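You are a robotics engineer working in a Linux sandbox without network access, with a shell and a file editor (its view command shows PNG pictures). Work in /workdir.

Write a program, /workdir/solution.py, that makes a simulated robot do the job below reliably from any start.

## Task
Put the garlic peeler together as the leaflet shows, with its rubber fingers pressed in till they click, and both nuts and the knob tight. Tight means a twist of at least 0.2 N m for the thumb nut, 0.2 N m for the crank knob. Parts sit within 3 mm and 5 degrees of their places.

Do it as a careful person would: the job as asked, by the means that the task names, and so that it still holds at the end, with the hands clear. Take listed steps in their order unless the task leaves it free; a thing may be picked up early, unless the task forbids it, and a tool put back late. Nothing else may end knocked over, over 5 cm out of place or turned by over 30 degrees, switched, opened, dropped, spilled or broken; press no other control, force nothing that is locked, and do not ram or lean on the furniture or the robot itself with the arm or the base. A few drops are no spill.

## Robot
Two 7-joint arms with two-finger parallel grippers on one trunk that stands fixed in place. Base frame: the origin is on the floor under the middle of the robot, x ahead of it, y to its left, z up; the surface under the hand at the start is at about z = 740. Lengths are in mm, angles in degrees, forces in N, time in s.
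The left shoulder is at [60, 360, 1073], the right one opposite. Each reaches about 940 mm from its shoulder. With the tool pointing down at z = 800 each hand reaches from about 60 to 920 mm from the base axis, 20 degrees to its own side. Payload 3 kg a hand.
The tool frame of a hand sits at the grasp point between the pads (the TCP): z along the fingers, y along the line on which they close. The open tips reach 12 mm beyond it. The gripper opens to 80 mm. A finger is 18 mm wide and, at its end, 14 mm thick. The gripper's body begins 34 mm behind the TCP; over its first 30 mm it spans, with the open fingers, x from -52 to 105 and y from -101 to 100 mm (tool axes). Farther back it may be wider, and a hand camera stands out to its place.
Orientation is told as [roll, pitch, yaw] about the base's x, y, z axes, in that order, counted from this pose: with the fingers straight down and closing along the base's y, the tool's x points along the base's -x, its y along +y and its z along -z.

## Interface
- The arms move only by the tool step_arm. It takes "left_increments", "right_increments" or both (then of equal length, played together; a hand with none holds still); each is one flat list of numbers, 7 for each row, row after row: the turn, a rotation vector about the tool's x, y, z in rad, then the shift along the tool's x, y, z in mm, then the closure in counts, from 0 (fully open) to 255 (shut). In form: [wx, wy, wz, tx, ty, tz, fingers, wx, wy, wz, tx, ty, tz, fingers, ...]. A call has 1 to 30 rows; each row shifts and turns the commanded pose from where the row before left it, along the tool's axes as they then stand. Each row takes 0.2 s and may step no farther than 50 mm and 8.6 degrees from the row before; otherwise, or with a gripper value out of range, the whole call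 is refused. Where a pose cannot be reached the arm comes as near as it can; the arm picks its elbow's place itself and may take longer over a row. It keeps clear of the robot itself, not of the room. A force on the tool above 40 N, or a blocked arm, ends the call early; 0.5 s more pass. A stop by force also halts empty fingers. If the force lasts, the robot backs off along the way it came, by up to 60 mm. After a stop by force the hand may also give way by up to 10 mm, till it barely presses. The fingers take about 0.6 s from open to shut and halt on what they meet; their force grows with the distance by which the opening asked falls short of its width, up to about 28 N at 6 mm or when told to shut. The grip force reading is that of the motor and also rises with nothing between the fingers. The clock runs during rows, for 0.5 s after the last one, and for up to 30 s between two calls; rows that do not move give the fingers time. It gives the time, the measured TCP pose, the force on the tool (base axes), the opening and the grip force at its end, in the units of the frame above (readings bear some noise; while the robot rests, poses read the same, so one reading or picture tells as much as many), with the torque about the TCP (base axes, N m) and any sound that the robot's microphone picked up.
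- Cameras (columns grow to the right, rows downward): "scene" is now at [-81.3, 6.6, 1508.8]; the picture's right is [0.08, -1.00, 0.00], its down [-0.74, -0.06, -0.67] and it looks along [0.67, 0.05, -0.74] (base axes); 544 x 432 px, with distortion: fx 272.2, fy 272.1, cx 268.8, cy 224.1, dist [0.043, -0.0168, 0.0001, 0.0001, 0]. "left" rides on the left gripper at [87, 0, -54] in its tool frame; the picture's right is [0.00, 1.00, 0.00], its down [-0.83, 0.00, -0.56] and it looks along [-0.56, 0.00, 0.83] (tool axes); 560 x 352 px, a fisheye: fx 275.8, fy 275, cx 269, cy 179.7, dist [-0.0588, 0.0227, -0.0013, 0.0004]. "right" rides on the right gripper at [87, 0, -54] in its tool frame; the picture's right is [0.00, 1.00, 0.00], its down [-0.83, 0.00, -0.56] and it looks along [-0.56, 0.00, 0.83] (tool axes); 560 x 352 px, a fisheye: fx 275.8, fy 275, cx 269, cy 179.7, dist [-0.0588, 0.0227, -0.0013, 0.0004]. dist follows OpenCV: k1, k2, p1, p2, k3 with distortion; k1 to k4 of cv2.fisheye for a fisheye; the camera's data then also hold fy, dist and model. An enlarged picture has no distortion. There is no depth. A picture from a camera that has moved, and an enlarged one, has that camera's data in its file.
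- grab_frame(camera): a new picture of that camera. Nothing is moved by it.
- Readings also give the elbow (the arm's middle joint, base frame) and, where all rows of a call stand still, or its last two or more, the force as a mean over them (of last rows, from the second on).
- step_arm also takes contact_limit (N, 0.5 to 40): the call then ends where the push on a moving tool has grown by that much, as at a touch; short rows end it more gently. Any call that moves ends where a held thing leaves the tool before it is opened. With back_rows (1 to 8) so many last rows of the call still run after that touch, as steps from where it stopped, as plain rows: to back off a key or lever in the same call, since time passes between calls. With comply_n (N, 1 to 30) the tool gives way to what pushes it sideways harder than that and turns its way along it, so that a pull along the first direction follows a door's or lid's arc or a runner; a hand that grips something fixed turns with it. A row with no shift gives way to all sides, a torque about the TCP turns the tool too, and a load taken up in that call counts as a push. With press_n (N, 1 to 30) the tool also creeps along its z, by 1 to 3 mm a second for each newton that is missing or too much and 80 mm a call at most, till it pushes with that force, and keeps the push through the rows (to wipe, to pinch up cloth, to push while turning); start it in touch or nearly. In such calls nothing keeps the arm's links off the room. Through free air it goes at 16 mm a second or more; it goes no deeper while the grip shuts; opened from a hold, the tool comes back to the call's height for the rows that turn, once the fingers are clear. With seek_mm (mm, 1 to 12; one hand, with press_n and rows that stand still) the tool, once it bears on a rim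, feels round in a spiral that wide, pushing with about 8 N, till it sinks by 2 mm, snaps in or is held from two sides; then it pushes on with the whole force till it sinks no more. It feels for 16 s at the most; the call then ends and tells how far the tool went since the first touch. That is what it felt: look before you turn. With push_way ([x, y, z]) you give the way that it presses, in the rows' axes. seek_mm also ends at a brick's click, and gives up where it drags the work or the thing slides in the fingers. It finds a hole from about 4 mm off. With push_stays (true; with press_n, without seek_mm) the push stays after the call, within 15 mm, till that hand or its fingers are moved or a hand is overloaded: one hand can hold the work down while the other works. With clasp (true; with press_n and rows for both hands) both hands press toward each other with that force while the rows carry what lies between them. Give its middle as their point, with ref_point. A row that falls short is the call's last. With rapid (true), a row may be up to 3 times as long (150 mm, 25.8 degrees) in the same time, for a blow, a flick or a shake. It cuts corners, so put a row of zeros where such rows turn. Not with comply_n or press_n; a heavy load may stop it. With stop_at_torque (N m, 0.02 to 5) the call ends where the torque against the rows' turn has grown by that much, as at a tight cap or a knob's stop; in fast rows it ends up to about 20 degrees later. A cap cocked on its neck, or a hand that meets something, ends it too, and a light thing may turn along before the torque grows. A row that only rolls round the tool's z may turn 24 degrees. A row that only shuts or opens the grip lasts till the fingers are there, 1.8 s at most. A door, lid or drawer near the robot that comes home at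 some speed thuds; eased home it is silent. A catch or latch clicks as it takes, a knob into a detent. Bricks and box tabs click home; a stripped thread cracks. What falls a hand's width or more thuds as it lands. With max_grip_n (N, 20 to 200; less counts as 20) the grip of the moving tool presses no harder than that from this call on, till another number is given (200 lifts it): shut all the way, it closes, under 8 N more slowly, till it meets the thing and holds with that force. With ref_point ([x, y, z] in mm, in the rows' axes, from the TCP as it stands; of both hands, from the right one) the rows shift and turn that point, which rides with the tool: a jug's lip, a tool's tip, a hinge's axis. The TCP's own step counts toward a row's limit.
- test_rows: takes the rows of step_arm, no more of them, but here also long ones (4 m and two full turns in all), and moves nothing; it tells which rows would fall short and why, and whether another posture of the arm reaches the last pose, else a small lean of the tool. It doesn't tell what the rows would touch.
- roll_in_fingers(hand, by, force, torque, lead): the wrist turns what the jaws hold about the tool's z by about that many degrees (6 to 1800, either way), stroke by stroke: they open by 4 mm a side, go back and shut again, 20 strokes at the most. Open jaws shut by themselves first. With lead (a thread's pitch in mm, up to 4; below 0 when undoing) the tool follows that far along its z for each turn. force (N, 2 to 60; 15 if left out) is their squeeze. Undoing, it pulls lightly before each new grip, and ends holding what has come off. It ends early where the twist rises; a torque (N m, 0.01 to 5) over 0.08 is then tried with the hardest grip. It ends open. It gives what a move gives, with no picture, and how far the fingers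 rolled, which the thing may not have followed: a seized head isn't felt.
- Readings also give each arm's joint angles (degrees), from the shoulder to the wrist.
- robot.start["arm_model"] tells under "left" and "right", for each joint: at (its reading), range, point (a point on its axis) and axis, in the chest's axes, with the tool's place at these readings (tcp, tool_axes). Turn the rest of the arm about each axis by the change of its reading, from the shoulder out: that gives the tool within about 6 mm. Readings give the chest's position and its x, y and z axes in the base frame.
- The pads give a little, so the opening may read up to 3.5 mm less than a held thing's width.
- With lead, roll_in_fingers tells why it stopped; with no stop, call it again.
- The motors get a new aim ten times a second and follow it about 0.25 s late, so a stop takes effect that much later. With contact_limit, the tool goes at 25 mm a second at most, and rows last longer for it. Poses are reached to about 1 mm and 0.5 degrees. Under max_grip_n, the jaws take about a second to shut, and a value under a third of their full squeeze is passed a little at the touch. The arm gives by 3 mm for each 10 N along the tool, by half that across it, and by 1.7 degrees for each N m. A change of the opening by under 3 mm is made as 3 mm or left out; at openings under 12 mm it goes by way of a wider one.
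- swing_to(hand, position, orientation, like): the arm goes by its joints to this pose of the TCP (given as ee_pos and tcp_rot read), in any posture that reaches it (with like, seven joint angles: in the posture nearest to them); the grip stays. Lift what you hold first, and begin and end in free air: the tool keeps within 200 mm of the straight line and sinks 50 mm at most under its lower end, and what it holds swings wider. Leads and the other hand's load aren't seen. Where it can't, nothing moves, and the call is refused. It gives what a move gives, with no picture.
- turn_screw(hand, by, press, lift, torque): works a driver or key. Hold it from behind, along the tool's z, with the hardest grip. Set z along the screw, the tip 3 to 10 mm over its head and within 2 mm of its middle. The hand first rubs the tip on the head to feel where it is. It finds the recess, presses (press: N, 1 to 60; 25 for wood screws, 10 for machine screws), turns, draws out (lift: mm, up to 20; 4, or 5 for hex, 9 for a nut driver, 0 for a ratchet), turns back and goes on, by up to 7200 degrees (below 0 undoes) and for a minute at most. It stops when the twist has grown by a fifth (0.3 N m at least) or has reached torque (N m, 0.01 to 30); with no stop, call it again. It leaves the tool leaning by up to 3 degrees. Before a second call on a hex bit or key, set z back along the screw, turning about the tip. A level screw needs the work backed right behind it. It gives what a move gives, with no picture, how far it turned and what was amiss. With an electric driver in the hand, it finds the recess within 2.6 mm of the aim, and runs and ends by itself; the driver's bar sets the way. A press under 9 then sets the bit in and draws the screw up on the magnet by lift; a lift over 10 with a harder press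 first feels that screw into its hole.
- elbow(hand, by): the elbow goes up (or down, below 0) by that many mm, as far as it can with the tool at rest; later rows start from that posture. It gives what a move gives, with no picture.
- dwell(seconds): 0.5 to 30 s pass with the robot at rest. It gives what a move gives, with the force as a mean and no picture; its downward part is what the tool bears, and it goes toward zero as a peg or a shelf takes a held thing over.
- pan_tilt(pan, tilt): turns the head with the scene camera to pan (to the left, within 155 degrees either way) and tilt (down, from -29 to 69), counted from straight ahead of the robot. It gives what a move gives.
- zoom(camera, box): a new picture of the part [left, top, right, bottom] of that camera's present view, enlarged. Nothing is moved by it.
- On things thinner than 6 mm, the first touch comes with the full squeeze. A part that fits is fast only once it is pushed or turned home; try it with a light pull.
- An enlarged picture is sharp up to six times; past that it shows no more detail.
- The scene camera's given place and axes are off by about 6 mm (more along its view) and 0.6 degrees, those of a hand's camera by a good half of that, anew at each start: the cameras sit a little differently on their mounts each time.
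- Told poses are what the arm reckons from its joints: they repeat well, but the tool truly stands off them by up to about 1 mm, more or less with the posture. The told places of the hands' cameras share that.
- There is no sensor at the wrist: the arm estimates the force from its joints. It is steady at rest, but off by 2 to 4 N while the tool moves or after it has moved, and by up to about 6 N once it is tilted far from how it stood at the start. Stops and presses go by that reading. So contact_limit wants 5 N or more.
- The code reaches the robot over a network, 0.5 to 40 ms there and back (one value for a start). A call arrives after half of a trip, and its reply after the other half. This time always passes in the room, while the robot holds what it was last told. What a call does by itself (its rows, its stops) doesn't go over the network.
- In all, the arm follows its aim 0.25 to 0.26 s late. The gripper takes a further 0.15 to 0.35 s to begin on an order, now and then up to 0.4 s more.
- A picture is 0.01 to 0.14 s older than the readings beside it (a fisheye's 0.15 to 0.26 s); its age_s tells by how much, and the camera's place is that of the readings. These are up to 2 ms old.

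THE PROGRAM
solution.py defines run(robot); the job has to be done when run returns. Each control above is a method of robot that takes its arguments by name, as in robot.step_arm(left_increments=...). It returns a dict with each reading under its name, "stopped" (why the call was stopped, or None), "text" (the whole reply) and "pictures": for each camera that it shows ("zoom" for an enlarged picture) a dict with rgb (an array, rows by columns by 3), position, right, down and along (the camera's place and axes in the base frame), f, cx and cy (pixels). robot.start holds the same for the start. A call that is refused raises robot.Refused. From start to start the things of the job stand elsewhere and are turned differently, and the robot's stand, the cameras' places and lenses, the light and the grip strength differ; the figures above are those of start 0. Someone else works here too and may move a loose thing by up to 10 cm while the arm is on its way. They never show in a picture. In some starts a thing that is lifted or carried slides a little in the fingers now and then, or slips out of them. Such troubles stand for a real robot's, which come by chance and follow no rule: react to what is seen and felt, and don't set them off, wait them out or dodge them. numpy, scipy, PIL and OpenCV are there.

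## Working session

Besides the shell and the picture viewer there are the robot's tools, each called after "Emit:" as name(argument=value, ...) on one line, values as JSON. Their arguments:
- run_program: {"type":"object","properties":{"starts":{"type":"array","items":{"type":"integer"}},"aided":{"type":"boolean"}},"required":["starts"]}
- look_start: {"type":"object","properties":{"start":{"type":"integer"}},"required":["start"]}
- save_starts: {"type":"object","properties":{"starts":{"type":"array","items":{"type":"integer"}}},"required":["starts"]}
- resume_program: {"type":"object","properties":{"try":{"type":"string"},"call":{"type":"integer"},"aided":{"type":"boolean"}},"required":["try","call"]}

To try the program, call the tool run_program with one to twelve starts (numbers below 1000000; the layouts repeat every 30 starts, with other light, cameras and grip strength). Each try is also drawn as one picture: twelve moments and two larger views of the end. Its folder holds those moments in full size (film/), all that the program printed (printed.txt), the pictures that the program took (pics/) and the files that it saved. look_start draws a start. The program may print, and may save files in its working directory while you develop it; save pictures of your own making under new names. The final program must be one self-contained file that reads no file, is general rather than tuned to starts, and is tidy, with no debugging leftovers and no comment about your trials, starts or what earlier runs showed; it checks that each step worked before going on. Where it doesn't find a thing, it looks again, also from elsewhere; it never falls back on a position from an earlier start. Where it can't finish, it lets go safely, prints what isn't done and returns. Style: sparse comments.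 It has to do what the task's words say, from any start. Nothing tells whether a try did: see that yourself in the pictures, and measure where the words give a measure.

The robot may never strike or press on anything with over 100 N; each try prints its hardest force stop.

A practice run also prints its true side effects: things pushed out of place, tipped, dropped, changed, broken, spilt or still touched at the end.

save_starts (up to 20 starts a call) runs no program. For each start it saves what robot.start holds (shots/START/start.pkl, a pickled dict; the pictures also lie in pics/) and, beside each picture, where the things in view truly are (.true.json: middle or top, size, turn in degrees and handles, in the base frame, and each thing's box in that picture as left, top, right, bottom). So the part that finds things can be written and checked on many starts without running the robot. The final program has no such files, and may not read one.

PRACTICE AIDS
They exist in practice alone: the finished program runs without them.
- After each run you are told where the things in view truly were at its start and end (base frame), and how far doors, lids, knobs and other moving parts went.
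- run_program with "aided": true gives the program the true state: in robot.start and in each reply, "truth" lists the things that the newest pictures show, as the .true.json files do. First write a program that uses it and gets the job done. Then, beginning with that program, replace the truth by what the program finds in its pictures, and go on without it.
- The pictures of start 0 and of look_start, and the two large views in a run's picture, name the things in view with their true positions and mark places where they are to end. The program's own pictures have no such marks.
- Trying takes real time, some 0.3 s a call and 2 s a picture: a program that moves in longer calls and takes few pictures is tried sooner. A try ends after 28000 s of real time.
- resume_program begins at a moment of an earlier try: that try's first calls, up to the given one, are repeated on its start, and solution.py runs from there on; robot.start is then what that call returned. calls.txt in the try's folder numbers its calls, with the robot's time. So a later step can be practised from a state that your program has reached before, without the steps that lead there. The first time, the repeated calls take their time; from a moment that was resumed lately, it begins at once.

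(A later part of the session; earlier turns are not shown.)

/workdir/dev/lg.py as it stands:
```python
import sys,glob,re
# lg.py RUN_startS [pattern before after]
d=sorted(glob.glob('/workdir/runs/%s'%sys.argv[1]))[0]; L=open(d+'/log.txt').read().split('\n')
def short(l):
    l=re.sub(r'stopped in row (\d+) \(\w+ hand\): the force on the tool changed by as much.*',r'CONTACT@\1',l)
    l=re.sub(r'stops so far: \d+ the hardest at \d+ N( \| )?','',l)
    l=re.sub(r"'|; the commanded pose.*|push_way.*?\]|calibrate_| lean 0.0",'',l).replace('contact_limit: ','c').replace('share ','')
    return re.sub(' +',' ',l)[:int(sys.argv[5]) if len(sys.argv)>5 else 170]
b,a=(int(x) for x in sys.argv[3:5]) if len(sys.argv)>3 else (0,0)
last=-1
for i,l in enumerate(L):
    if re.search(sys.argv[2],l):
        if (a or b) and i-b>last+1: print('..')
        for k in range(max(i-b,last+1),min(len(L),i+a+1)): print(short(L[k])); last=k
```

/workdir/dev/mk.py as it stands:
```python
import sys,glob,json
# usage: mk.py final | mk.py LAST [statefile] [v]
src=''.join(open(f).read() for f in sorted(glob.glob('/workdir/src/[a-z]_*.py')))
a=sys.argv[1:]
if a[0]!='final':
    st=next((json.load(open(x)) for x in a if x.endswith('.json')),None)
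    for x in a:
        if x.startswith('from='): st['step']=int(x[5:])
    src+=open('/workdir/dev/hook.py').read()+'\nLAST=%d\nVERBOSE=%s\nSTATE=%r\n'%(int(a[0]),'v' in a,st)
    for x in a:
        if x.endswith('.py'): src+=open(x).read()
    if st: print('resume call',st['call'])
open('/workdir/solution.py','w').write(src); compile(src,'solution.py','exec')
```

```bash
cd /workdir && python dev/mk.py 16 && grep -n "def tighten\|def seek\|def viewpoint" solution.py
```

```text
859:    def seek(self, force):
1084:def viewpoint(arm, tool, subject, shape, T):
1615:    def tighten(self, arm, thing):
```

Emit:
run_program(starts=[9,11,12,14], aided=true)

```text
start 9: the program ran to its end; ended at 2128 s after 931 calls; force stops 0; side effects: none; picture: runs/029_start9/film.png
truly, at the start (base frame, mm): peeler base middle [593.0, 144.0, 798.0], turned -99.0 degrees; skin pan middle [598.0, 462.0, 751.0], turned 88.0 degrees; peeler rotor middle [369.0, 378.0, 757.0], turned -130.0 degrees; drive shaft middle [390.0, -147.0, 790.0], turned -90.0 degrees; peeling drum middle [598.0, -93.0, 776.0], turned -95.0 degrees; bearing bar middle [455.0, 138.0, 757.0], turned -92.0 degrees; brass bush middle [595.0, 337.0, 749.0], turned -101.0 degrees; peeler crank middle [396.0, 513.0, 764.0], turned -151.0 degrees; rubber finger middle [339.0, -208.0, 747.0], turned -80.0 degrees; rubber finger middle [300.0, -58.0, 747.0], turned -142.0 degrees; rubber finger middle [375.0, 55.0, 747.0], turned 102.0 degrees; rubber finger middle [477.0, -46.0, 747.0], turned 110.0 degrees; rubber finger middle [433.0, -195.0, 747.0], turned -126.0 degrees; rubber finger middle [313.0, -149.0, 747.0], turned 71.0 degrees; thumb nut middle [506.0, 340.0, 748.0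], turned 98.0 degrees; thumb nut middle [319.0, 66.0, 748.0], turned -122.0 degrees
truly, at the end (base frame, mm): peeler base middle [611.0, 161.0, 798.0], turned -96.0 degrees; skin pan middle [611.0, 162.0, 766.0], turned -31.0 degrees; peeler rotor middle [611.0, 161.0, 782.0], turned 5.0 degrees; drive shaft middle [611.0, 162.0, 830.0], turned 125.0 degrees; peeling drum middle [610.0, 162.0, 794.0], turned 65.0 degrees; bearing bar middle [611.0, 161.0, 837.0], turned -96.0 degrees; brass bush middle [611.0, 161.0, 841.0], turned -127.0 degrees; peeler crank middle [619.0, 193.0, 874.0], turned 72.0 degrees; rubber finger middle [594.0, 124.0, 787.0], turned -154.0 degrees; rubber finger middle [588.0, 195.0, 787.0], turned -88.0 degrees; rubber finger middle [571.0, 158.0, 787.0], turned 28.0 degrees; rubber finger middle [652.0, 164.0, 787.0], turned 165.0 degrees; rubber finger middle [635.0, 127.0, 787.0], turned 82.0 degrees; rubber finger middle [629.0, 198.0, 787.0], turned 119.0 degrees; thumb nut middle [621.0, 259.0, 850.0], turned 50.0 degrees; thumb nut middle [601.0, 64.0, 850.0], turned -174.0 degrees
Not done: the knob does not get tight
Trouble: the knob is not where it was
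Trouble: the knob is out of reach
Trouble: the knob is out of reach
Trouble: the knob is out of reach
Trouble: the knob is out of reach
Trouble: the knob is out of reach
Trouble: the knob is out of reach
step 15 Traceback (most recent call last):
  File "solution.py", line 1795, in run
    job.persist(_traced(job.fit),STEPS[i])
    ~~~~~~~~~~~^^^^^^^^^^^^^^^^^^^^^^^^^^^
  File "solution.py", line 1654, in persist
    raise Trouble('giving up')
<run_path>.Trouble: giving up

start 11: the program ran to its end; ended at 1768 s after 824 calls; force stops 0; side effects: none; picture: runs/029_start11/film.png
truly, at the start (base frame, mm): peeler base middle [630.0, 108.0, 798.0], turned -96.0 degrees; skin pan middle [614.0, 402.0, 751.0], turned -146.0 degrees; peeler rotor middle [379.0, 345.0, 757.0], turned 71.0 degrees; drive shaft middle [390.0, -197.0, 790.0], turned -90.0 degrees; peeling drum middle [605.0, -224.0, 776.0], turned 82.0 degrees; bearing bar middle [487.0, 68.0, 757.0], turned -88.0 degrees; brass bush middle [303.0, 134.0, 749.0], turned 101.0 degrees; peeler crank middle [441.0, 474.0, 764.0], turned -2.0 degrees; rubber finger middle [329.0, -128.0, 747.0], turned 102.0 degrees; rubber finger middle [414.0, -242.0, 747.0], turned -145.0 degrees; rubber finger middle [538.0, -55.0, 747.0], turned -104.0 degrees; rubber finger middle [295.0, -212.0, 747.0], turned 70.0 degrees; rubber finger middle [424.0, -283.0, 747.0], turned -144.0 degrees; rubber finger middle [320.0, -42.0, 747.0], turned 157.0 degrees; thumb nut middle [364.0, 225.0, 748.0], turned -156.0 degrees; thumb nut middle [498.0, 224.0, 748.0], turned 4.0 degrees
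truly, at the end (base frame, mm): peeler base middle [630.0, 108.0, 798.0], turned -96.0 degrees; skin pan middle [630.0, 108.0, 766.0], turned 160.0 degrees; peeler rotor middle [630.0, 108.0, 782.0], turned 92.0 degrees; drive shaft middle [630.0, 109.0, 830.0], turned -28.0 degrees; peeling drum middle [631.0, 109.0, 794.0], turned 154.0 degrees; bearing bar middle [630.0, 108.0, 837.0], turned -96.0 degrees; brass bush middle [435.0, 209.0, 749.0], turned -121.0 degrees; peeler crank middle [441.0, 474.0, 764.0], turned -2.0 degrees; rubber finger middle [631.0, 67.0, 787.0], turned 56.0 degrees; rubber finger middle [594.0, 128.0, 787.0], turned -47.0 degrees; rubber finger middle [666.0, 89.0, 787.0], turned 121.0 degrees; rubber finger middle [629.0, 149.0, 787.0], turned 134.0 degrees; rubber finger middle [665.0, 130.0, 787.0], turned 47.0 degrees; thumb nut middle [620.0, 11.0, 850.0], turned -178.0 degrees; thumb nut middle [639.0, 206.0, 850.0], turned -92.0 degrees; crank knob middle [405.0, -7.0, 750.0], turned -78.0 degrees
Trouble: the pan is not where it was
Trouble: the finger has slid in the hand
Trouble: the nut has slid in the hand
Trouble: the bush slipped out of the fingers
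Trouble: the bush is not where it was
Trouble: the bush is not where it was
Trouble: the bush is not where it was
Trouble: the bush is not where it was
Trouble: the bush is not where it was
Trouble: the bush is not where it was
step 13 Traceback (most recent call last):
  File "solution.py", line 1795, in run
    job.persist(_traced(job.fit),STEPS[i])
    ~~~~~~~~~~~^^^^^^^^^^^^^^^^^^^^^^^^^^^
  File "solution.py", line 1654, in persist
    raise Trouble('giving up')
<run_path>.Trouble: giving up

start 12: the program ran to its end; ended at 1780 s after 748 calls; force stops 0; side effects: none; picture: runs/029_start12/film.png
truly, at the start (base frame, mm): peeler base middle [607.0, 40.0, 798.0], turned -76.0 degrees; skin pan middle [723.0, 309.0, 751.0], turned 76.0 degrees; peeler rotor middle [355.0, 173.0, 757.0], turned -179.0 degrees; drive shaft middle [390.0, -297.0, 790.0], turned -90.0 degrees; peeling drum middle [601.0, -353.0, 776.0], turned -21.0 degrees; bearing bar middle [471.0, 8.0, 757.0], turned -92.0 degrees; brass bush middle [533.0, -177.0, 749.0], turned -35.0 degrees; peeler crank middle [409.0, 389.0, 764.0], turned -80.0 degrees; rubber finger middle [322.0, 65.0, 747.0], turned 13.0 degrees; rubber finger middle [486.0, -334.0, 747.0], turned -180.0 degrees; rubber finger middle [303.0, -95.0, 747.0], turned 166.0 degrees; rubber finger middle [454.0, -382.0, 747.0], turned 65.0 degrees; rubber finger middle [441.0, -308.0, 747.0], turned 78.0 degrees; rubber finger middle [352.0, -356.0, 747.0], turned 35.0 degrees; thumb nut middle [462.0, 246.0, 748.0], turned -37.0 degrees; thumb nut middle [589.0, -144.0, 748.0], turned 124.0 degrees
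truly, at the end (base frame, mm): peeler base middle [606.0, 40.0, 798.0], turned -76.0 degrees; skin pan middle [607.0, 40.0, 766.0], turned 65.0 degrees; peeler rotor middle [606.0, 40.0, 782.0], turned 89.0 degrees; drive shaft middle [607.0, 40.0, 830.0], turned -91.0 degrees; peeling drum middle [607.0, 39.0, 794.0], turned 59.0 degrees; bearing bar middle [606.0, 39.0, 837.0], turned -76.0 degrees; brass bush middle [607.0, 40.0, 841.0], turned -36.0 degrees; peeler crank middle [611.0, 8.0, 874.0], turned -84.0 degrees; rubber finger middle [605.0, -1.0, 787.0], turned -117.0 degrees; rubber finger middle [642.0, 59.0, 787.0], turned 24.0 degrees; rubber finger middle [641.0, 18.0, 787.0], turned -2.0 degrees; rubber finger middle [570.0, 20.0, 787.0], turned 177.0 degrees; rubber finger middle [607.0, 81.0, 787.0], turned 71.0 degrees; rubber finger middle [571.0, 61.0, 787.0], turned -10.0 degrees; thumb nut middle [630.0, -55.0, 850.0], turned -72.0 degrees; thumb nut middle [582.0, 135.0, 850.0], turned 124.0 degrees
all done, real 2524

start 14: the program ran to its end; ended at 1805 s after 752 calls; force stops 0; side effects: none; picture: runs/029_start14/film.png
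truly, at the start (base frame, mm): peeler base middle [684.0, -71.0, 798.0], turned -85.0 degrees; skin pan middle [750.0, 175.0, 751.0], turned 60.0 degrees; peeler rotor middle [526.0, 172.0, 757.0], turned -87.0 degrees; drive shaft middle [526.0, -384.0, 790.0], turned -88.0 degrees; peeling drum middle [671.0, -287.0, 776.0], turned -97.0 degrees; bearing bar middle [556.0, -51.0, 757.0], turned -94.0 degrees; brass bush middle [423.0, 269.0, 749.0], turned -50.0 degrees; peeler crank middle [583.0, 370.0, 764.0], turned -66.0 degrees; rubber finger middle [419.0, -323.0, 747.0], turned 148.0 degrees; rubber finger middle [467.0, -161.0, 747.0], turned 3.0 degrees; rubber finger middle [642.0, -401.0, 747.0], turned -93.0 degrees; rubber finger middle [490.0, -1.0, 747.0], turned 69.0 degrees; rubber finger middle [505.0, -151.0, 747.0], turned 89.0 degrees; rubber finger middle [394.0, -215.0, 747.0], turned -40.0 degrees; thumb nut middle [427.0, -273.0, 748.0], turned -84.0 degrees; thumb nut middle [414.0, -135.0, 748.0], turned -178.0 degrees
truly, at the end (base frame, mm): peeler base middle [683.0, -71.0, 798.0], turned -85.0 degrees; skin pan middle [683.0, -71.0, 766.0], turned 97.0 degrees; peeler rotor middle [683.0, -71.0, 782.0], turned 12.0 degrees; drive shaft middle [684.0, -70.0, 830.0], turned 72.0 degrees; peeling drum middle [684.0, -71.0, 794.0], turned -127.0 degrees; bearing bar middle [683.0, -70.0, 837.0], turned 95.0 degrees; brass bush middle [684.0, -70.0, 841.0], turned -92.0 degrees; peeler crank middle [691.0, -38.0, 873.0], turned 78.0 degrees; rubber finger middle [723.0, -62.0, 787.0], turned 54.0 degrees; rubber finger middle [643.0, -80.0, 787.0], turned -146.0 degrees; rubber finger middle [711.0, -102.0, 787.0], turned -87.0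 degrees; rubber finger middle [696.0, -32.0, 787.0], turned 112.0 degrees; rubber finger middle [671.0, -110.0, 787.0], turned -140.0 degrees; rubber finger middle [656.0, -41.0, 787.0], turned -81.0 degrees; thumb nut middle [674.0, 27.0, 850.0], turned -31.0 degrees; thumb nut middle [692.0, -168.0, 850.0], turned 161.0 degrees
all done, real 2435
```

```bash
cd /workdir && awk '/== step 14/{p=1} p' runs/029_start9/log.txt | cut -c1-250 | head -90
```

```text
== step 14 crank call 661 t 1525 real 1910
  [137] l spot crank share 0.88 d[ 2.8 -0.7  0. ] r[-0.   0.  -0.5] -> [424.2 529.3 740. ] yaw -150.8 lean 0.0
  [138] l spot crank share 0.89 d[0.2 0.2 0.2] r[ 0. -0.  0.] -> [424.3 529.5 740.2] yaw -150.8 lean 0.0
      both 0.86 d[-0.1 -0.1 -0.1] -> [424.2 529.4 740.1] yaw -150.8 lean 0.0
  #667 t1536  l {'contact_limit': 9} p[421.9 528.1 753.3] e[0.3 0.1 -0.7] F[2 -1 2] w35.6  
  > grasp crank [424. 529. 740.] w25.5/25.2 cost 0.0 gap 28.0
  [139] l check_hold crank share 0.68 d[ 0.9 -0.2 -0.3] r[ 0.  -0.5 -0.4] -> [424.3 530.4 780.3] yaw -150.4 lean 0.6
  TRUTH {'name': 'peeler crank', 'centre': [603.0, 80.0, 909.0], 'yaw': -83.0, 'tilt': 1, 'foot_top_z': [885.0, 934.0]}
  [140] l spot shaft share 0.89 d[-1.1  2.1  0.9] r[ 0.  -0.  -1.4] -> [591.6 144.6 786.4] yaw -24.1 lean 0.0
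  [141] l check_hold crank share 0.81 d[ 0.6  0.3 -0.5] r[-0.2  0.4  0.2] -> [591.4 145.5 882.2] yaw -84.0 lean 0.0
  #681 t1558  l {'contact_limit': 9} p[592.1 141.1 864.5] e[0.7 -0.4 3.9] F[-2 -1 10] w25.5  
  > lower left [0.3 0.5 2.1] tilt 0.4 F[-2.0, -1.2, 10.0]
  #682 t1560  l {'contact_limit': 20} p[593.0 140.5 861.9] e[1.6 -1.0 17.3] F[0 -2 3] w25.5  stopped in row 9 (left hand): the force on the tool changed by as much as was asked; the commanded pose now lies on the row's line as far along as the tool g
  > pressed snap False z -0.5 F[0.5, -1.8, 2.9]
  TRUTH {'name': 'peeler crank', 'centre': [595.0, 108.0, 872.0], 'yaw': -85.0, 'tilt': 7, 'foot_top_z': [843.0, 901.0]}
  [142] l spot crank share 0.40 d[ 0.5 -4.2 -0.7] r[ 0.  -0.  -0.4] -> [592.3 140.4 849.3] yaw -84.5 lean 0.0
  [143] l spot crank share 0.67 d[-0.1 -1.6 -1.4] r[ 0.  0. -1.] -> [592.1 143.  850. ] yaw -85.1 lean 5.5
== step 15 knob call 686 t 1564 real 1960
  [144] r spot knob share 0.81 d[ 0.1 -0.5  0.7] r[-0.  -0.  -0.2] -> [361.6 182.7 740.7] yaw 4.6 lean 0.0
  [145] r spot knob share 0.88 d[-0.1 -0.1 -0.1] r[-0. -0. -0.] -> [361.4 182.5 740.6] yaw 124.6 lean 0.0
      both 0.75 d[ 0.1  0.1 -0.1] -> [361.5 182.6 740.5] yaw 124.6 lean 0.0
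  #697 t1588  r {'contact_limit': 9} p[361.3 181.9 756.6] e[0.1 -0.2 0.5] F[-2 -2 0] w36.1  
  > grasp knob [361. 183. 740.] w26.9/27.0 cost 0.0 gap 27.3
  [146] r check_hold knob share 0.95 d[-0.5  0.2 -0.4] r[ 0.1  0.2 -0.1] -> [361.5 182.3 780.2] yaw 124.7 lean 0.6
  [147] r spot stud share 0.87 d[ 1.1 -3.2  1.4] r[-0. -0. -0.] -> [592.7 141.4 758.4] yaw -24.1 lean 0.0
  [148] r check_hold knob share 0.96 d[ 0.1 -0.  -0.1] r[0.1 0.1 0.1] -> [593.1 141.4 883.7] yaw 95.4 lean 0.8
  #710 t1605  r {'contact_limit': 9} p[593.0 140.6 886.1] e[0.1 -0.2 10.2] F[-2 -2 -1] w26.9  stopped in row 10 (right hand): the force on the tool changed by as much as was asked; the commanded pose now lies on the row's line as far along as the too
  > lower left [0.4 0.2 8.3] tilt 0.3 F[-1.5, -1.5, -1.2]
  > pressed snap False z 8.3 F[-1.5, -1.5, -1.2]
  #712 t1616  l {'contact_limit': 8} p[646.1 204.5 883.7] e[-0.9 -0.6 -0.1] F[2 0 6] w0.0  
  TRUTH {'name': 'peeler crank', 'centre': [606.0, 174.0, 872.0], 'yaw': 67.0, 'tilt': 4, 'foot_top_z': [845.0, 900.0]}
  TRUTH {'name': 'rubber finger', 'centre': [578.0, 105.0, 787.0], 'yaw': -148.0, 'tilt': 0, 'foot_top_z': [767.0, 807.0]}
  TRUTH {'name': 'rubber finger', 'centre': [566.0, 175.0, 787.0], 'yaw': -82.0, 'tilt': 0, 'foot_top_z': [767.0, 807.0]}
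  TRUTH {'name': 'rubber finger', 'centre': [552.0, 136.0, 787.0], 'yaw': 34.0, 'tilt': 0, 'foot_top_z': [767.0, 807.0]}
  TRUTH {'name': 'rubber finger', 'centre': [633.0, 151.0, 787.0], 'yaw': 170.0, 'tilt': 0, 'foot_top_z': [767.0, 807.0]}
  TRUTH {'name': 'rubber finger', 'centre': [619.0, 112.0, 787.0], 'yaw': 87.0, 'tilt': 0, 'foot_top_z': [767.0, 807.0]}
  TRUTH {'name': 'rubber finger', 'centre': [606.0, 182.0, 787.0], 'yaw': 125.0, 'tilt': 0, 'foot_top_z': [767.0, 807.0]}
  #713 t1667 roll_in_fingers r {'hand': 'right' 'by': 720 'force': 25 'torque': 0.28 'lead': 1.5} p[592.9 142.6 884.7] e[-0.1 2.0 -1.4] F[-2 -2 -1] w42.0 [26 48 23 78 -18 58 -43] fingers rolled: 720.0 | strokes: 6
  #715 t1711 roll_in_fingers r {'hand': 'right' 'by': 720 'force': 25 'torque': 0.28 'lead': 1.5} p[592.5 143.7 881.2] e[-0.2 2.3 -1.6] F[-2 -1 0] w42.0 [47 45 -4 79 5 56 93] fingers rolled: 720.0 | strokes: 5
  TRUTH {'name': 'rubber finger', 'centre': [569.0, 177.0, 787.0], 'yaw': -87.0, 'tilt': 0, 'foot_top_z': [767.0, 807.0]}
  TRUTH {'name': 'rubber finger', 'centre': [552.0, 139.0, 787.0], 'yaw': 30.0, 'tilt': 0, 'foot_top_z': [767.0, 807.0]}
  TRUTH {'name': 'rubber finger', 'centre': [633.0, 148.0, 787.0], 'yaw': 166.0, 'tilt': 0, 'foot_top_z': [767.0, 807.0]}
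  TRUTH {'name': 'rubber finger', 'centre': [616.0, 110.0, 787.0], 'yaw': 83.0, 'tilt': 0, 'foot_top_z': [767.0, 807.0]}
  TRUTH {'name': 'rubber finger', 'centre': [609.0, 181.0, 787.0], 'yaw': 121.0, 'tilt': 0, 'foot_top_z': [767.0, 807.0]}
  #717 t1759 roll_in_fingers r {'hand': 'right' 'by': 720 'force': 25 'torque': 0.28 'lead': 1.5} p[592.0 143.4 876.8] e[-0.7 2.0 -3.0] F[-2 -2 -1] w41.7 [47 45 -5 80 4 55 93] fingers rolled: 720.0 | strokes: 5
  [149] r tighten knob share 0.92 d[-0.   1.6  1.7] r[-0.  -0.  14.2] -> [592.7 143.  863.7] yaw 110.0 lean 0.0
  TRUTH {'name': 'rubber finger', 'centre': [575.0, 107.0, 787.0], 'yaw': -154.0, 'tilt': 0, 'foot_top_z': [767.0, 807.0]}
  #722 t1772  r {'stop_at_torque': 0.55} p[590.9 141.9 876.8] e[-1.8 0.5 -0.7] F[-6 -1 0] w26.3  M[0.24 -0.02 0.03]
  [150] r tighten knob share 0.92 d[0.6 1.1 1.1] r[  0.   -0.  -13.6] -> [593.3 142.5 863.1] yaw 82.2 lean 0.0
  #728 t1784  r {'stop_at_torque': 0.55} p[590.6 141.6 876.8] e[-2.2 0.6 -0.1] F[-12 -4 0] w26.3  M[0.05 -0.16 0.1]
  [151] r tighten knob share 0.85 d[0.8 1.6 0.7] r[-0.   0.  16.7] -> [593.5 142.9 862.7] yaw 112.6 lean 0.0
  TRUTH {'name': 'rubber finger', 'centre': [551.0, 143.0, 787.0], 'yaw': 25.0, 'tilt': 0, 'foot_top_z': [767.0, 807.0]}
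  TRUTH {'name': 'rubber finger', 'centre': [633.0, 144.0, 787.0], 'yaw': 161.0, 'tilt': 0, 'foot_top_z': [767.0, 807.0]}
  TRUTH {'name': 'rubber finger', 'centre': [612.0, 179.0, 787.0], 'yaw': 116.0, 'tilt': 0, 'foot_top_z': [767.0, 807.0]}
  #734 t1796  r {'stop_at_torque': 0.55} p[590.8 139.3 876.9] e[-3.7 -1.0 -0.4] F[-4 -1 0] w26.6  stopped in row 15 (right hand): the torque grew by the amount asked; the commanded pose is now the measured one | M[-0.03 -0.39 0.12]
  [152] r tighten knob share 0.68 d[1.1 2.5 0.5] r[-0.   0.  13.9] -> [593.8 143.9 862.5] yaw 109.8 lean 0.0
  TRUTH {'name': 'rubber finger', 'centre': [572.0, 108.0, 787.0], 'yaw': -158.0, 'tilt': 0, 'foot_top_z': [767.0, 807.0]}
  TRUTH {'name': 'rubber finger', 'centre': [572.0, 179.0, 787.0], 'yaw': -93.0, 'tilt': 0, 'foot_top_z': [767.0, 807.0]}
  TRUTH {'name': 'rubber finger', 'centre': [613.0, 108.0, 787.0], 'yaw': 77.0, 'tilt': 0, 'foot_top_z': [767.0, 807.0]}
  #740 t1806  r {'stop_at_torque': 0.55} p[593.9 137.3 876.7] e[-4.3 -1.4 -0.5] F[-3 -1 0] w26.3  stopped in row 9 (right hand): the torque grew by the amount asked; the commanded pose is now the measured one | M[0.08 -0.2 0.07]
  [153] r tighten knob share 0.64 d[1.2 2.7 1. ] r[ -0.    0.  -17.8] -> [593.9 144.1 863. ] yaw 78.0 lean 0.0
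  #746 t1815  r {'stop_at_torque': 0.55} p[595.9 133.0 876.4] e[-2.2 -6.2 -0.3] F[-6 -6 1] w25.2  stopped in row 7 (right hand): the torque grew by the amount asked; the commanded pose is now the measured one | M[0.03 -0.09 0.04]
  [154] r tighten knob share 0.64 d[1.1 2.9 1. ] r[ -0.    0.  -18.6] -> [593.9 144.3 863. ] yaw 77.3 lean 0.0
  TRUTH {'name': 'rubber finger', 'centre': [615.0, 178.0, 788.0], 'yaw': 112.0, 'tilt': 1, 'foot_top_z': [768.0, 808.0]}
  #752 t1824  r {'stop_at_torque': 0.55} p[594.2 133.5 876.2] e[-3.5 -6.5 -0.2] F[-5 -8 2] w25.5  stopped in row 9 (right hand): the torque grew by the amount asked; the commanded pose is now the measured one | M[0.23 -0.06 0.09]
  > tighten False
  TRUTH {'name': 'rubber finger', 'centre': [552.0, 146.0, 787.0], 'yaw': 21.0, 'tilt': 0, 'foot_top_z': [767.0, 807.0]}
  #755 t1840 roll_in_fingers r {'hand': 'right' 'by': 360 'force': 25 'torque': 0.28 'lead': 1.5} p[594.5 140.7 875.5] e[-3.7 -0.6 -0.4] F[0 -1 0] w42.6 [28 48 21 79 -21 57 -54] fingers rolled: 11.0 | strokes: 2 | stopped: the twist at the wrist rose
  [155] r tighten knob share 0.68 d[1.1 3.5 0.8] r[ -0.   -0.  -30.5] -> [593.8 144.9 862.8] yaw 65.3 lean 0.0
  TRUTH {'name': 'peeler crank', 'centre': [606.0, 172.0, 875.0], 'yaw': 63.0, 'tilt': 1, 'foot_top_z': [850.0, 899.0]}
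  TRUTH {'name': 'rubber finger', 'centre': [569.0, 111.0, 787.0], 'yaw': -163.0, 'tilt': 0, 'foot_top_z': [767.0, 807.0]}
  TRUTH {'name': 'rubber finger', 'centre': [576.0, 181.0, 787.0], 'yaw': -97.0, 'tilt': 0, 'foot_top_z': [767.0, 807.0]}
  TRUTH {'name': 'rubber finger', 'centre': [634.0, 141.0, 787.0], 'yaw': 155.0, 'tilt': 0, 'foot_top_z': [767.0, 807.0]}
  TRUTH {'name': 'rubber finger', 'centre': [610.0, 107.0, 787.0], 'yaw': 72.0, 'tilt': 0, 'foot_top_z': [767.0, 807.0]}
  #760 t1851  r {'stop_at_torque': 0.55} p[590.3 142.4 877.5] e[-2.4 1.0 0.0] F[-1 -2 -1] w26.3  stopped in row 16 (right hand): the torque grew by the amount asked; the commanded pose is now the measured one | M[0.02 -0.16 0.05]
  [156] r tighten knob share 0.66 d[-0.8  2.6  0.5] r[-0.  -0.   4.8] -> [591.9 144.  862.5] yaw 100.6 lean 0.0
  TRUTH {'name': 'rubber finger', 'centre': [552.0, 149.0, 787.0], 'yaw': 17.0, 'tilt': 0, 'foot_top_z': [767.0, 807.0]}
  #766 t1863  r {'stop_at_torque': 0.55} p[589.9 142.3 876.9] e[-2.6 0.9 -0.5] F[-2 -2 -1] w26.6  stopped in row 18 (right hand): the torque grew by the amount asked; the commanded pose is now the measured one | M[-0.01 -0.33 0.01]
  [157] r tighten knob share 0.67 d[-1.   2.2  0.6] r[-0.  -0.   2.4] -> [591.7 143.6 862.6] yaw 98.3 lean 0.0
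  TRUTH {'name': 'rubber finger', 'centre': [633.0, 137.0, 787.0], 'yaw': 151.0, 'tilt': 1, 'foot_top_z': [767.0, 807.0]}
  TRUTH {'name': 'rubber finger', 'centre': [619.0, 176.0, 787.0], 'yaw': 106.0, 'tilt': 1, 'foot_top_z': [767.0, 807.0]}
  #772 t1874  r {'stop_at_torque': 0.55} p[588.7 139.7 878.6] e[-3.3 -2.2 1.2] F[-1 -2 1] w26.9  stopped in row 14 (right hand): the torque grew by the amount asked; the commanded pose is now the measured one | M[0.2 -0.11 0.05]
  TRUTH {'name': 'peeler crank', 'centre': [609.0, 173.0, 874.0], 'yaw': 58.0, 'tilt': 1, 'foot_top_z': [849.0, 899.0]}
  [158] r tighten knob share 0.59 d[-1.1  3.5  0.6] r[-0.  -0.  -6.3] -> [591.6 144.9 862.6] yaw 89.6 lean 0.0
  TRUTH {'name': 'rubber finger', 'centre': [566.0, 113.0, 787.0], 'yaw': -169.0, 'tilt': 0, 'foot_top_z': [767.0, 807.0]}
  TRUTH {'name': 'rubber finger', 'centre': [580.0, 183.0, 787.0], 'yaw': -104.0, 'tilt': 0, 'foot_top_z': [767.0, 807.0]}
  TRUTH {'name': 'rubber finger', 'centre': [553.0, 152.0, 787.0], 'yaw': 13.0, 'tilt': 0, 'foot_top_z': [767.0, 807.0]}
  TRUTH {'name': 'rubber finger', 'centre': [606.0, 105.0, 787.0], 'yaw': 66.0, 'tilt': 0, 'foot_top_z': [767.0, 807.0]}
  #778 t1886  r {'stop_at_torque': 0.55} p[589.0 143.1 879.0] e[-2.8 1.0 0.7] F[-7 -2 2] w26.3  M[0.27 -0.29 0.32]
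  [159] r tighten knob share 0.60 d[-1.3  2.7  0.8] r[-0.  -0.  -7.9] -> [591.5 144.1 862.8] yaw 88.0 lean 0.0
```

View /workdir/runs/029_start9/film.png

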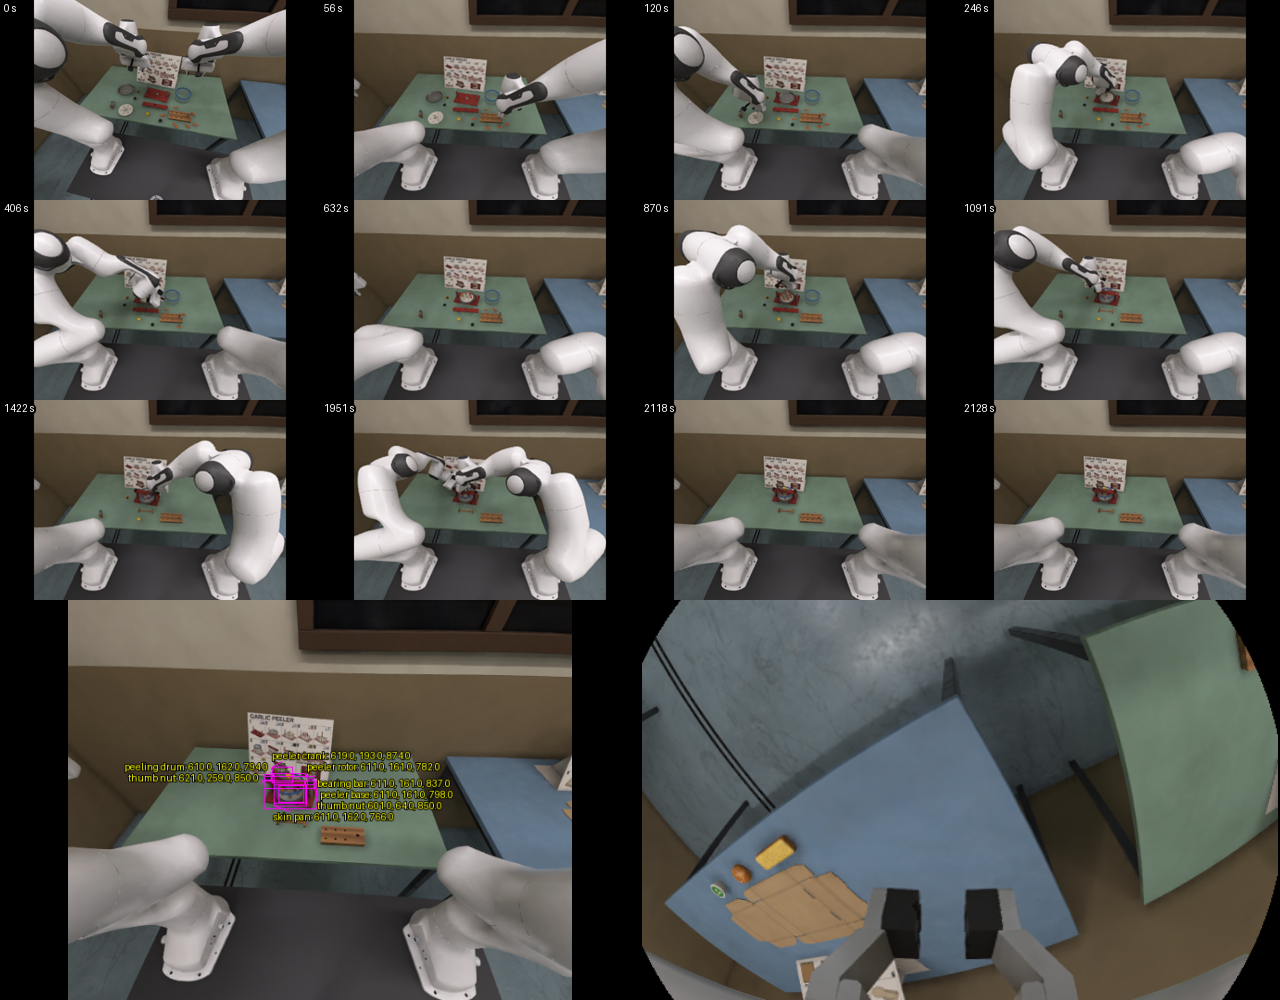

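```bash
cd /workdir && for s in 12 14 9 11; do echo == $s; grep -E 'tighten|stop_at_torque|roll_in' runs/029_start$s/log.txt | sed -E "s/\{'hand'.*'by': ([0-9]+).*\}/\1/; s/\{'stop_at_torque': 0.55\}/TW/; s/stopped in row ([0-9]+).*\| M/STOP\1 M/; s/\[[-0-9 ]*\] fingers rolled/rolled/; s/stopped: the twist.*/STOP/; s/\[[0-9]+\] (.) tighten/ see/; s/-> \[.*\] yaw/yaw/; s/ lean.*//; s/ r\[.*\]//; s/ t[0-9]+ / /; s/roll_in_fingers/R/; s/ p\[[^]]*\]//; s/\| strokes: [0-9]//" | cut -c1-100 | head -$([ $s = 9 ] && echo 24 || echo 42); done
```

```text
== 12
  #536 R r 720 e[-0.1 -0.2 -2.1] F[2 0 -1] w42.0 rolled: 720.0 
  #539 R r 720 e[-0.7 0.3 -2.2] F[1 0 0] w41.7 rolled: 720.0 
  #541 R r 720 e[-0.7 0.1 -1.4] F[1 0 -1] w41.5 rolled: 720.0 
   see nut share 0.83 d[-1.2 -0.5  0.4] yaw 71.6
  #546  r TW e[-1.0 -0.0 0.3] F[0 1 0] w26.2  STOP4 M[-0.24 0.09 0.1]
   see nut share 0.83 d[-1.4 -0.6  0.3] yaw 56.9
  #552  r TW e[-0.1 0.4 -0.5] F[-2 0 0] w26.2  STOP3 M[0.0 -0.37 -0.06]
   see nut share 0.78 d[-1.5 -0.5  0.3] yaw 55.9
  #558  r TW e[-0.3 -0.2 0.8] F[0 1 2] w26.5  M[-0.44 -0.19 0.11]
   see nut share 0.82 d[-1.2 -0.7  0.3] yaw 48.3
  #564  r TW e[0.2 -0.0 0.7] F[1 1 0] w26.1  STOP6 M[-0.02 -0.25 -0.23]
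   see nut share 0.82 d[-1.3 -0.9  0.1] yaw 48.2
  #570  r TW e[-0.1 0.2 0.2] F[1 1 0] w26.2  STOP7 M[0.02 0.25 0.39]
   see nut share 0.83 d[-1.4 -0.8  0.1] yaw 47.8
  > tighten True
  #598 R r 720 e[-0.1 0.3 -2.2] F[1 0 -1] w42.0 rolled: 720.0 
  #600 R r 720 e[-1.2 0.6 -1.1] F[2 1 1] w41.3 rolled: 720.0 
  #602 R r 720 e[-1.5 0.6 -2.2] F[0 1 0] w41.4 rolled: 720.0 
   see nut share 0.86 d[-2.2  0.1  0.4] yaw 84.5
  #607  r TW e[-1.9 0.3 -0.6] F[0 2 1] w26.3  STOP12 M[-0.25 -0.4 -0.08]
   see nut share 0.83 d[-2.2 -0.   0.3] yaw 65.1
  #613  r TW e[-2.2 0.7 -1.1] F[0 1 1] w26.2  STOP12 M[-0.02 -0.32 -0.06]
   see nut share 0.82 d[-1.7  0.2  0.3] yaw 64.4
  #619  r TW e[-1.7 -0.9 -0.2] F[1 -1 0] w26.2  STOP6 M[-0.24 0.22 -0.05]
   see nut share 0.82 d[-1.6  0.3  0.3] yaw 64.2
  > tighten True
  #704 R l 720 e[-0.9 -0.6 -1.7] F[0 -2 -2] w41.9 rolled: 720.0 
  #706 R l 720 e[-0.6 -0.8 -1.1] F[0 0 -2] w41.8 rolled: 720.0 
  #708 R l 720 e[-1.4 0.5 -3.8] F[0 0 -1] w42.0 rolled: 720.0 
   see knob share 0.88 d[-0.3  0.7  0.2] yaw -91.8
  #713  l TW e[0.4 0.4 0.5] F[2 -1 -3] w26.2  M[0.3 0.25 0.28]
   see knob share 0.65 d[-0.2 -0.1 -0.1] yaw -108.4
  #719  l TW e[0.3 -0.4 0.0] F[2 -2 -2] w26.2  M[0.32 0.21 0.45]
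   see knob share 0.65 d[-0.  -0.1 -0.1] yaw -133.0
  #725  l TW e[0.0 0.1 0.0] F[1 -1 -1] w26.4  STOP11 M[0.3 0.01 0.02]
   see knob share 0.63 d[ 0.7  0.5 -0.1] yaw -91.2
  #731  l TW e[-0.5 0.6 0.4] F[0 0 -1] w26.3  STOP5 M[0.35 0.05 0.0]
   see knob share 0.66 d[0.3 0.3 0. ] yaw -96.4
  #737  l TW e[-0.4 -0.4 0.1] F[0 -2 0] w26.3  STOP7 M[0.35 -0.05 -0.01]
   see knob share 0.70 d[ 0.8  0.8 -0.1] yaw -98.6
  > tighten True
== 14
  #549 R r 720 e[-0.8 -0.9 -3.5] F[-1 0 0] w42.1 rolled: 720.0 
  #551 R r 720 e[-0.4 -0.9 -2.6] F[0 0 0] w41.9 rolled: 720.0 
  #553 R r 720 e[-0.6 -1.5 -3.0] F[-1 2 -2] w41.6 rolled: 720.0 
   see nut share 0.88 d[-1.3 -0.2 -0. ] yaw 62.9
  #558  r TW e[1.3 -0.6 0.7] F[3 -1 -2] w26.2  STOP18 M[0.06 0.19 -0.29]
   see nut share 0.83 d[-0.9 -0.1 -0. ] yaw 41.2
  #564  r TW e[-0.8 0.4 -0.6] F[1 3 0] w26.2  STOP5 M[-0.44 -0.01 -0.2]
   see nut share 0.82 d[-0.9 -0.3 -0.3] yaw 41.0
  #570  r TW e[-0.4 0.0 0.0] F[-2 0 -1] w25.9  STOP5 M[0.01 -0.25 -0.2]
   see nut share 0.82 d[-0.8 -0.  -0.2] yaw 40.9
  > tighten True
  #602 R l 720 e[-0.3 -0.1 -2.1] F[0 0 0] w42.1 rolled: 720.0 
  #604 R l 720 e[-0.7 -0.5 -2.6] F[-1 0 0] w41.6 rolled: 720.0 
  #606 R l 720 e[-1.4 0.3 -2.1] F[-1 0 1] w41.3 rolled: 679.0  | STOP
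   see nut share 0.87 d[-1.4 -0.3  0.3] yaw -86.1
  #611  l TW e[-0.5 -1.1 -0.2] F[0 -1 0] w26.2  STOP4 M[0.11 0.07 -0.2]
   see nut share 0.84 d[-1.5 -0.1  0.3] yaw -90.9
  #617  l TW e[-0.7 -1.3 -0.2] F[0 -1 0] w26.2  STOP4 M[0.17 0.0 0.03]
   see nut share 0.79 d[-1.5 -0.   0.3] yaw -91.5
  > tighten True
  #708 R r 720 e[-1.3 -1.7 -2.4] F[1 0 0] w42.1 rolled: 720.0 
  #710 R r 720 e[-1.4 0.5 -2.7] F[-2 0 -1] w41.6 rolled: 720.0 
  #712 R r 720 e[-0.4 -0.3 -3.4] F[-2 -1 -1] w41.9 rolled: 720.0 
   see knob share 0.91 d[-1.6  1.2  0.6] yaw 110.3
  #717  r TW e[-0.6 -0.9 0.4] F[-1 -2 -2] w26.7  M[-0.23 -0.07 -0.08]
   see knob share 0.85 d[-1.3  0.5  0.1] yaw 84.6
  #723  r TW e[0.2 -0.1 0.6] F[-3 0 -1] w26.5  M[-0.25 0.11 -0.08]
   see knob share 0.88 d[-0.4  0.9 -0.1] yaw 115.6
  #729  r TW e[-1.1 0.9 0.1] F[-2 0 0] w25.9  STOP13 M[-0.23 -0.08 -0.02]
   see knob share 0.73 d[-0.8  1.3 -0.3] yaw 66.0
  #735  r TW e[-2.6 0.2 0.2] F[-3 1 -1] w26.2  STOP14 M[-0.08 0.0 -0.01]
   see knob share 0.65 d[-0.5  1.5 -0.2] yaw 122.2
  #741  r TW e[-1.4 0.0 0.0] F[-2 0 0] w25.9  STOP3 M[-0.02 0.17 -0.12]
   see knob share 0.67 d[-0.9  2.1  0. ] yaw 119.6
  > tighten True
== 9
  #552 R l 720 e[0.6 -1.3 -3.0] F[-1 -2 3] w42.0 rolled: 720.0 
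  #555 R l 720 e[0.1 -1.1 -1.5] F[0 -1 2] w41.7 rolled: 720.0 
  #557 R l 720 e[-0.7 -0.7 -3.9] F[0 -1 2] w41.7 rolled: 720.0 
   see nut share 0.85 d[-1.  -0.1  0.7] yaw -57.0
  #562  l TW e[-0.8 -0.9 1.0] F[0 0 2] w26.6  STOP3 M[-0.21 0.15 -0.18]
   see nut share 0.90 d[-1.  -0.2  0.5] yaw -66.1
  #568  l TW e[0.2 0.1 0.0] F[2 -1 1] w26.9  M[0.16 0.16 0.11]
   see nut share 0.89 d[-1.1 -0.3  0.5] yaw -73.0
  #574  l TW e[0.4 0.5 0.2] F[-1 0 4] w26.9  M[0.06 0.16 -0.02]
   see nut share 0.91 d[-0.9 -0.1  0.7] yaw -73.6
  > tighten True
  #604 R r 720 e[-0.4 -0.1 -2.9] F[-2 -3 0] w42.0 rolled: 720.0 
  #606 R r 720 e[-0.6 0.8 -2.9] F[-1 -1 0] w41.4 rolled: 720.0 
  #608 R r 720 e[-1.4 1.1 -2.6] F[-1 -2 0] w40.9 rolled: 672.0  | STOP
   see nut share 0.89 d[-0.4  0.3  0.5] yaw 75.8
  #613  r TW e[-0.4 -1.2 0.2] F[-2 -3 0] w26.3  STOP4 M[0.04 -0.15 0.02]
   see nut share 0.89 d[-0.4  0.3  0.7] yaw 63.8
  #619  r TW e[-1.4 1.7 -0.5] F[-6 1 0] w26.9  M[-0.01 -0.37 0.11]
   see nut share 0.88 d[-0.6  0.3  0.6] yaw 63.1
  #625  r TW e[-2.3 1.6 -0.4] F[-9 3 0] w26.9  M[-0.01 -0.33 0.15]
   see nut share 0.86 d[-0.7  0.1  0.8] yaw 62.5
  > tighten True
  #713 R r 720 e[-0.1 2.0 -1.4] F[-2 -2 -1] w42.0 rolled: 720.0 
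  #715 R r 720 e[-0.2 2.3 -1.6] F[-2 -1 0] w42.0 rolled: 720.0 
== 11
  #644 R l 720 e[0.4 -0.6 -2.2] F[1 -2 2] w41.8 rolled: 720.0 
  #646 R l 720 e[0.0 -0.7 -2.0] F[0 -2 2] w41.2 rolled: 720.0 
  #648 R l 720 e[-0.2 0.2 -1.2] F[0 -3 3] w41.2 rolled: 720.0 
   see nut share 0.84 d[-0.7  0.4  0.2] yaw -65.1
  #653  l TW e[-0.5 -0.2 1.2] F[4 -2 3] w26.0  STOP14 M[0.06 0.53 -0.17]
   see nut share 0.84 d[-0.4  0.2  0.3] yaw -90.4
  #659  l TW e[-0.2 -0.2 0.2] F[-1 -1 2] w26.0  M[0.12 0.32 0.21]
   see nut share 0.83 d[-0.5  0.3  0.3] yaw -91.7
  #665  l TW e[-0.2 0.1 0.1] F[2 -2 4] w26.0  M[0.4 0.41 0.1]
   see nut share 0.84 d[-0.6  0.3  0.4] yaw -92.5
  > tighten True
  #695 R r 720 e[0.4 0.7 -1.9] F[-1 -1 -1] w41.8 rolled: 720.0 
  #698 R r 720 e[-1.6 0.3 -1.6] F[-1 -1 0] w41.6 rolled: 720.0 
  #700 R r 720 e[-1.7 -0.1 -3.1] F[-2 1 0] w41.2 rolled: 720.0 
   see nut share 0.87 d[-0.6 -0.2 -0. ] yaw 75.7
  #705  r TW e[-1.1 -1.0 0.4] F[0 0 1] w26.0  STOP3 M[0.16 -0.06 -0.04]
   see nut share 0.86 d[-0.1 -0.2 -0. ] yaw 65.4
  #711  r TW e[-1.2 -0.8 -0.2] F[-1 0 0] w26.0  STOP4 M[0.23 -0.02 -0.08]
   see nut share 0.88 d[0.2 0.1 0.1] yaw 63.8
  #717  r TW e[-1.1 -1.2 -0.3] F[-3 -1 2] w26.0  STOP5 M[0.25 -0.25 0.04]
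   see nut share 0.86 d[0.5 0.1 0.1] yaw 62.1
  > tighten True
```

```bash
cd /workdir && python dev/lg.py 029_start11 'bush slipped' 8 14 230 | head -50; python dev/lg.py 029_start11 'has slid' 7 3 200 | head -60
```

```text
..
 [162] r spot bush 0.98 d[-0.6 0.1 -0.3] r[-0. -0. -0.] -> [304.3 132.7 739.9] yaw 104.8
 both 0.60 d[ 0.5 -0.1 0.1] -> [304.8 132.6 740. ] yaw 104.8
 #732 t1605 r {c9} p[305.2 133.5 763.7] e[0.2 0.1 0.1] F[0 1 0] w38.0 
 > grasp bush [305. 133. 740.] w26.6/28.0 cost 0.0 gap 28.0
 [163] r check_hold bush 0.97 d[-0.8 -1.5 0.3] r[ 0.4 0.2 -0. ] -> [306.1 132.6 779.2] yaw 104.9 lean 0.8
 TRUTH {name: brass bush, centre: [435.0, 209.0, 751.0], yaw: -121.0, tilt: 180, foot_top_z: [742.0, 760.0]}
 #738 t1613 r p[463.6 172.8 863.7] e[-173.7 2.1 -58.0] F[-2 0 0] w0.0 stopped in row 6 (right hand): the held thing left the tool
 travel failed: goal [784. 43. 922. 0. 0. -3.] at [668. 53. 864. 0. 0. -4.] joints [31.8, 38.2, 23.8, 98.8, -19.3, 47.2, -29.8] strain 0.22
 !! Lost(the bush slipped out of the fingers) check_load:834 < play:824 < travel:913 < _trav:1802 < measure:1247 < sight_seat:1537 < insert:1549 < fit:1631
Trouble: the bush slipped out of the fingers
 #742 t1625 dwell r {seconds: 0.5} p[250.5 -699.5 1099.9] e[0.5 0.5 -0.1] F[0 -1 1] w0.0 
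 > things [(leaflet, [1060, 100]), (block, [390, -135]), (knob, [406, -8]), (bush, [428, 207]), (crank, [408, 477])] missing []
 [164] r spot bush 0.35 d[ 7.9 1.2 -0.8] r[0. 0. 0.] -> [436. 208.1 739.2] yaw -0.2
 !! Lost(the bush is not where it was) spot:1235 < measure:1249 < take:1260 < fetch:1470 < fit:1629
Trouble: the bush is not where it was
 #757 t1652 dwell r {seconds: 0.5} p[250.1 -699.5 1099.7] e[0.1 0.5 -0.3] F[0 0 0] w38.0 
 > things [(leaflet, [1060, 99]), (block, [390, -135]), (knob, [406, -8]), (bush, [428, 207]), (crank, [408, 477])] missing []
 [165] r spot bush 0.34 d[ 8.3 1.3 -0.9] r[ 0. 0. -0.] -> [436.3 208.2 739.1] yaw 0.4
 !! Lost(the bush is not where it was) spot:1235 < measure:1249 < take:1260 < fetch:1470 < fit:1629
Trouble: the bush is not where it was
 #771 t1677 dwell r {seconds: 0.5} p[249.2 -698.7 1101.0] e[-0.8 1.3 1.0] F[0 1 -1] w38.0 
 > things [(leaflet, [1060, 100]), (block, [390, -135]), (knob, [406, -8]), (bush, [428, 207]), (crank, [408, 477])] missing []
 [166] r spot bush 0.35 d[ 8.2 1.2 -0.8] r[ 0. 0. -0.] -> [436.2 208.1 739.2] yaw 0.5
 !! Lost(the bush is not where it was) spot:1235 < measure:1249 < take:1260 < fetch:1470 < fit:1629
..
 #380 t730 l {c32} p[599.1 123.7 804.1] e[4.1 -7.4 17.3] F[2 0 8] w12.4 CONTACT@16
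 > pressed snap False z -1.0 F[1.7, -0.1, 7.8]
 [82] l check_hold finger 0.29 d[-3. 0.1 0. ] r[ 0.3 -0.2 0.1] -> [604.7 117.7 781.3] yaw 121.2 lean 1.4
 [83] l check_hold finger 0.51 d[-1.1 -5.6 -0.2] r[ 0.6 -0.2 -26.7] -> [593.9 134.7 788.4] yaw 121.6 lean 25.7
 [84] l check_hold finger 0.36 d[-5.1 -6.6 0. ] r[-0.7 -0.1 12.2] -> [610.9 108.5 782.2] yaw 121.2 lean 13.4
 [85] l check_hold finger 0.30 d[-7.9 -5.9 0.5] r[-0.8 0.1 9.1] -> [611.5 106.9 773.1] yaw 121.1 lean 10.2
 [86] l check_hold finger 0.29 d[ -1.2 -10. 0. ] r[ -0.4 0.1 -16.1] -> [594.5 135. 768.1] yaw 121.4 lean 15.1
 !! Trouble(the finger has slid in the hand) check_hold:1313 < insert:1545 < fit:1631
Trouble: the finger has slid in the hand
 TRUTH {name: rubber finger, centre: [426.0, 65.0, 802.0], yaw: -118.0, tilt: 41, foot_top_z: [781.0, 823.0]}
 TRUTH {name: rubber finger, centre: [627.0, 67.0, 787.0], yaw: 51.0, tilt: 0, foot_top_z: [767.0, 807.0]}
 #387 t748 l {c9} p[421.8 61.1 772.9] e[-0.3 -0.7 0.7] F[1 -2 2] w12.4 
..
 [135] l spot stud 0.86 d[ 0.1 -0. 0.5] r[ 0. 0. -0.] -> [639.6 206.6 740.5] yaw 83.9
 TRUTH {name: thumb nut, centre: [640.0, 206.0, 873.0], yaw: -24.0, tilt: 0, foot_top_z: [865.0, 882.0]}
 [136] l check_hold nut 0.40 d[ 0.1 -0.1 0.2] r[-1. -1.2 6.8] -> [640.2 206.9 865.5] yaw -72.9 lean 1.5
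 [137] l check_hold nut 0.31 d[ 0.7 -0.3 0.3] r[-0.6 0.4 0.1] -> [639.6 207.7 866. ] yaw -66.4 lean 0.8
 [138] l check_hold nut 0.31 d[ 0. -7.6 0.2] r[-0.3 0.7 1.5] -> [640.1 206.5 865.3] yaw -66.7 lean 1.5
 [139] l check_hold nut 0.22 d[-0.9 -9.2 0.1] r[-0.3 0.3 16.8] -> [644.2 197.8 860.2] yaw -66.3 lean 16.7
 [140] l check_hold nut 0.20 d[-5.4 -6.7 0. ] r[-0.2 0. -2.9] -> [641.4 204. 848.5] yaw -66.1 lean 3.1
 !! Trouble(the nut has slid in the hand) check_hold:1313 < insert:1551 < fit:1631
Trouble: the nut has slid in the hand
 TRUTH {name: thumb nut, centre: [498.0, 225.0, 788.0], yaw: -13.0, tilt: 0, foot_top_z: [780.0, 796.0]}
 #611 t1142 l {c9} p[498.4 224.3 756.8] e[0.6 -0.9 1.1] F[0 -2 10] w26.0 
 > lower left [ 0.7 -0.9 -0.4] tilt 0.2 F[-0.5, -1.8, 9.9]
```

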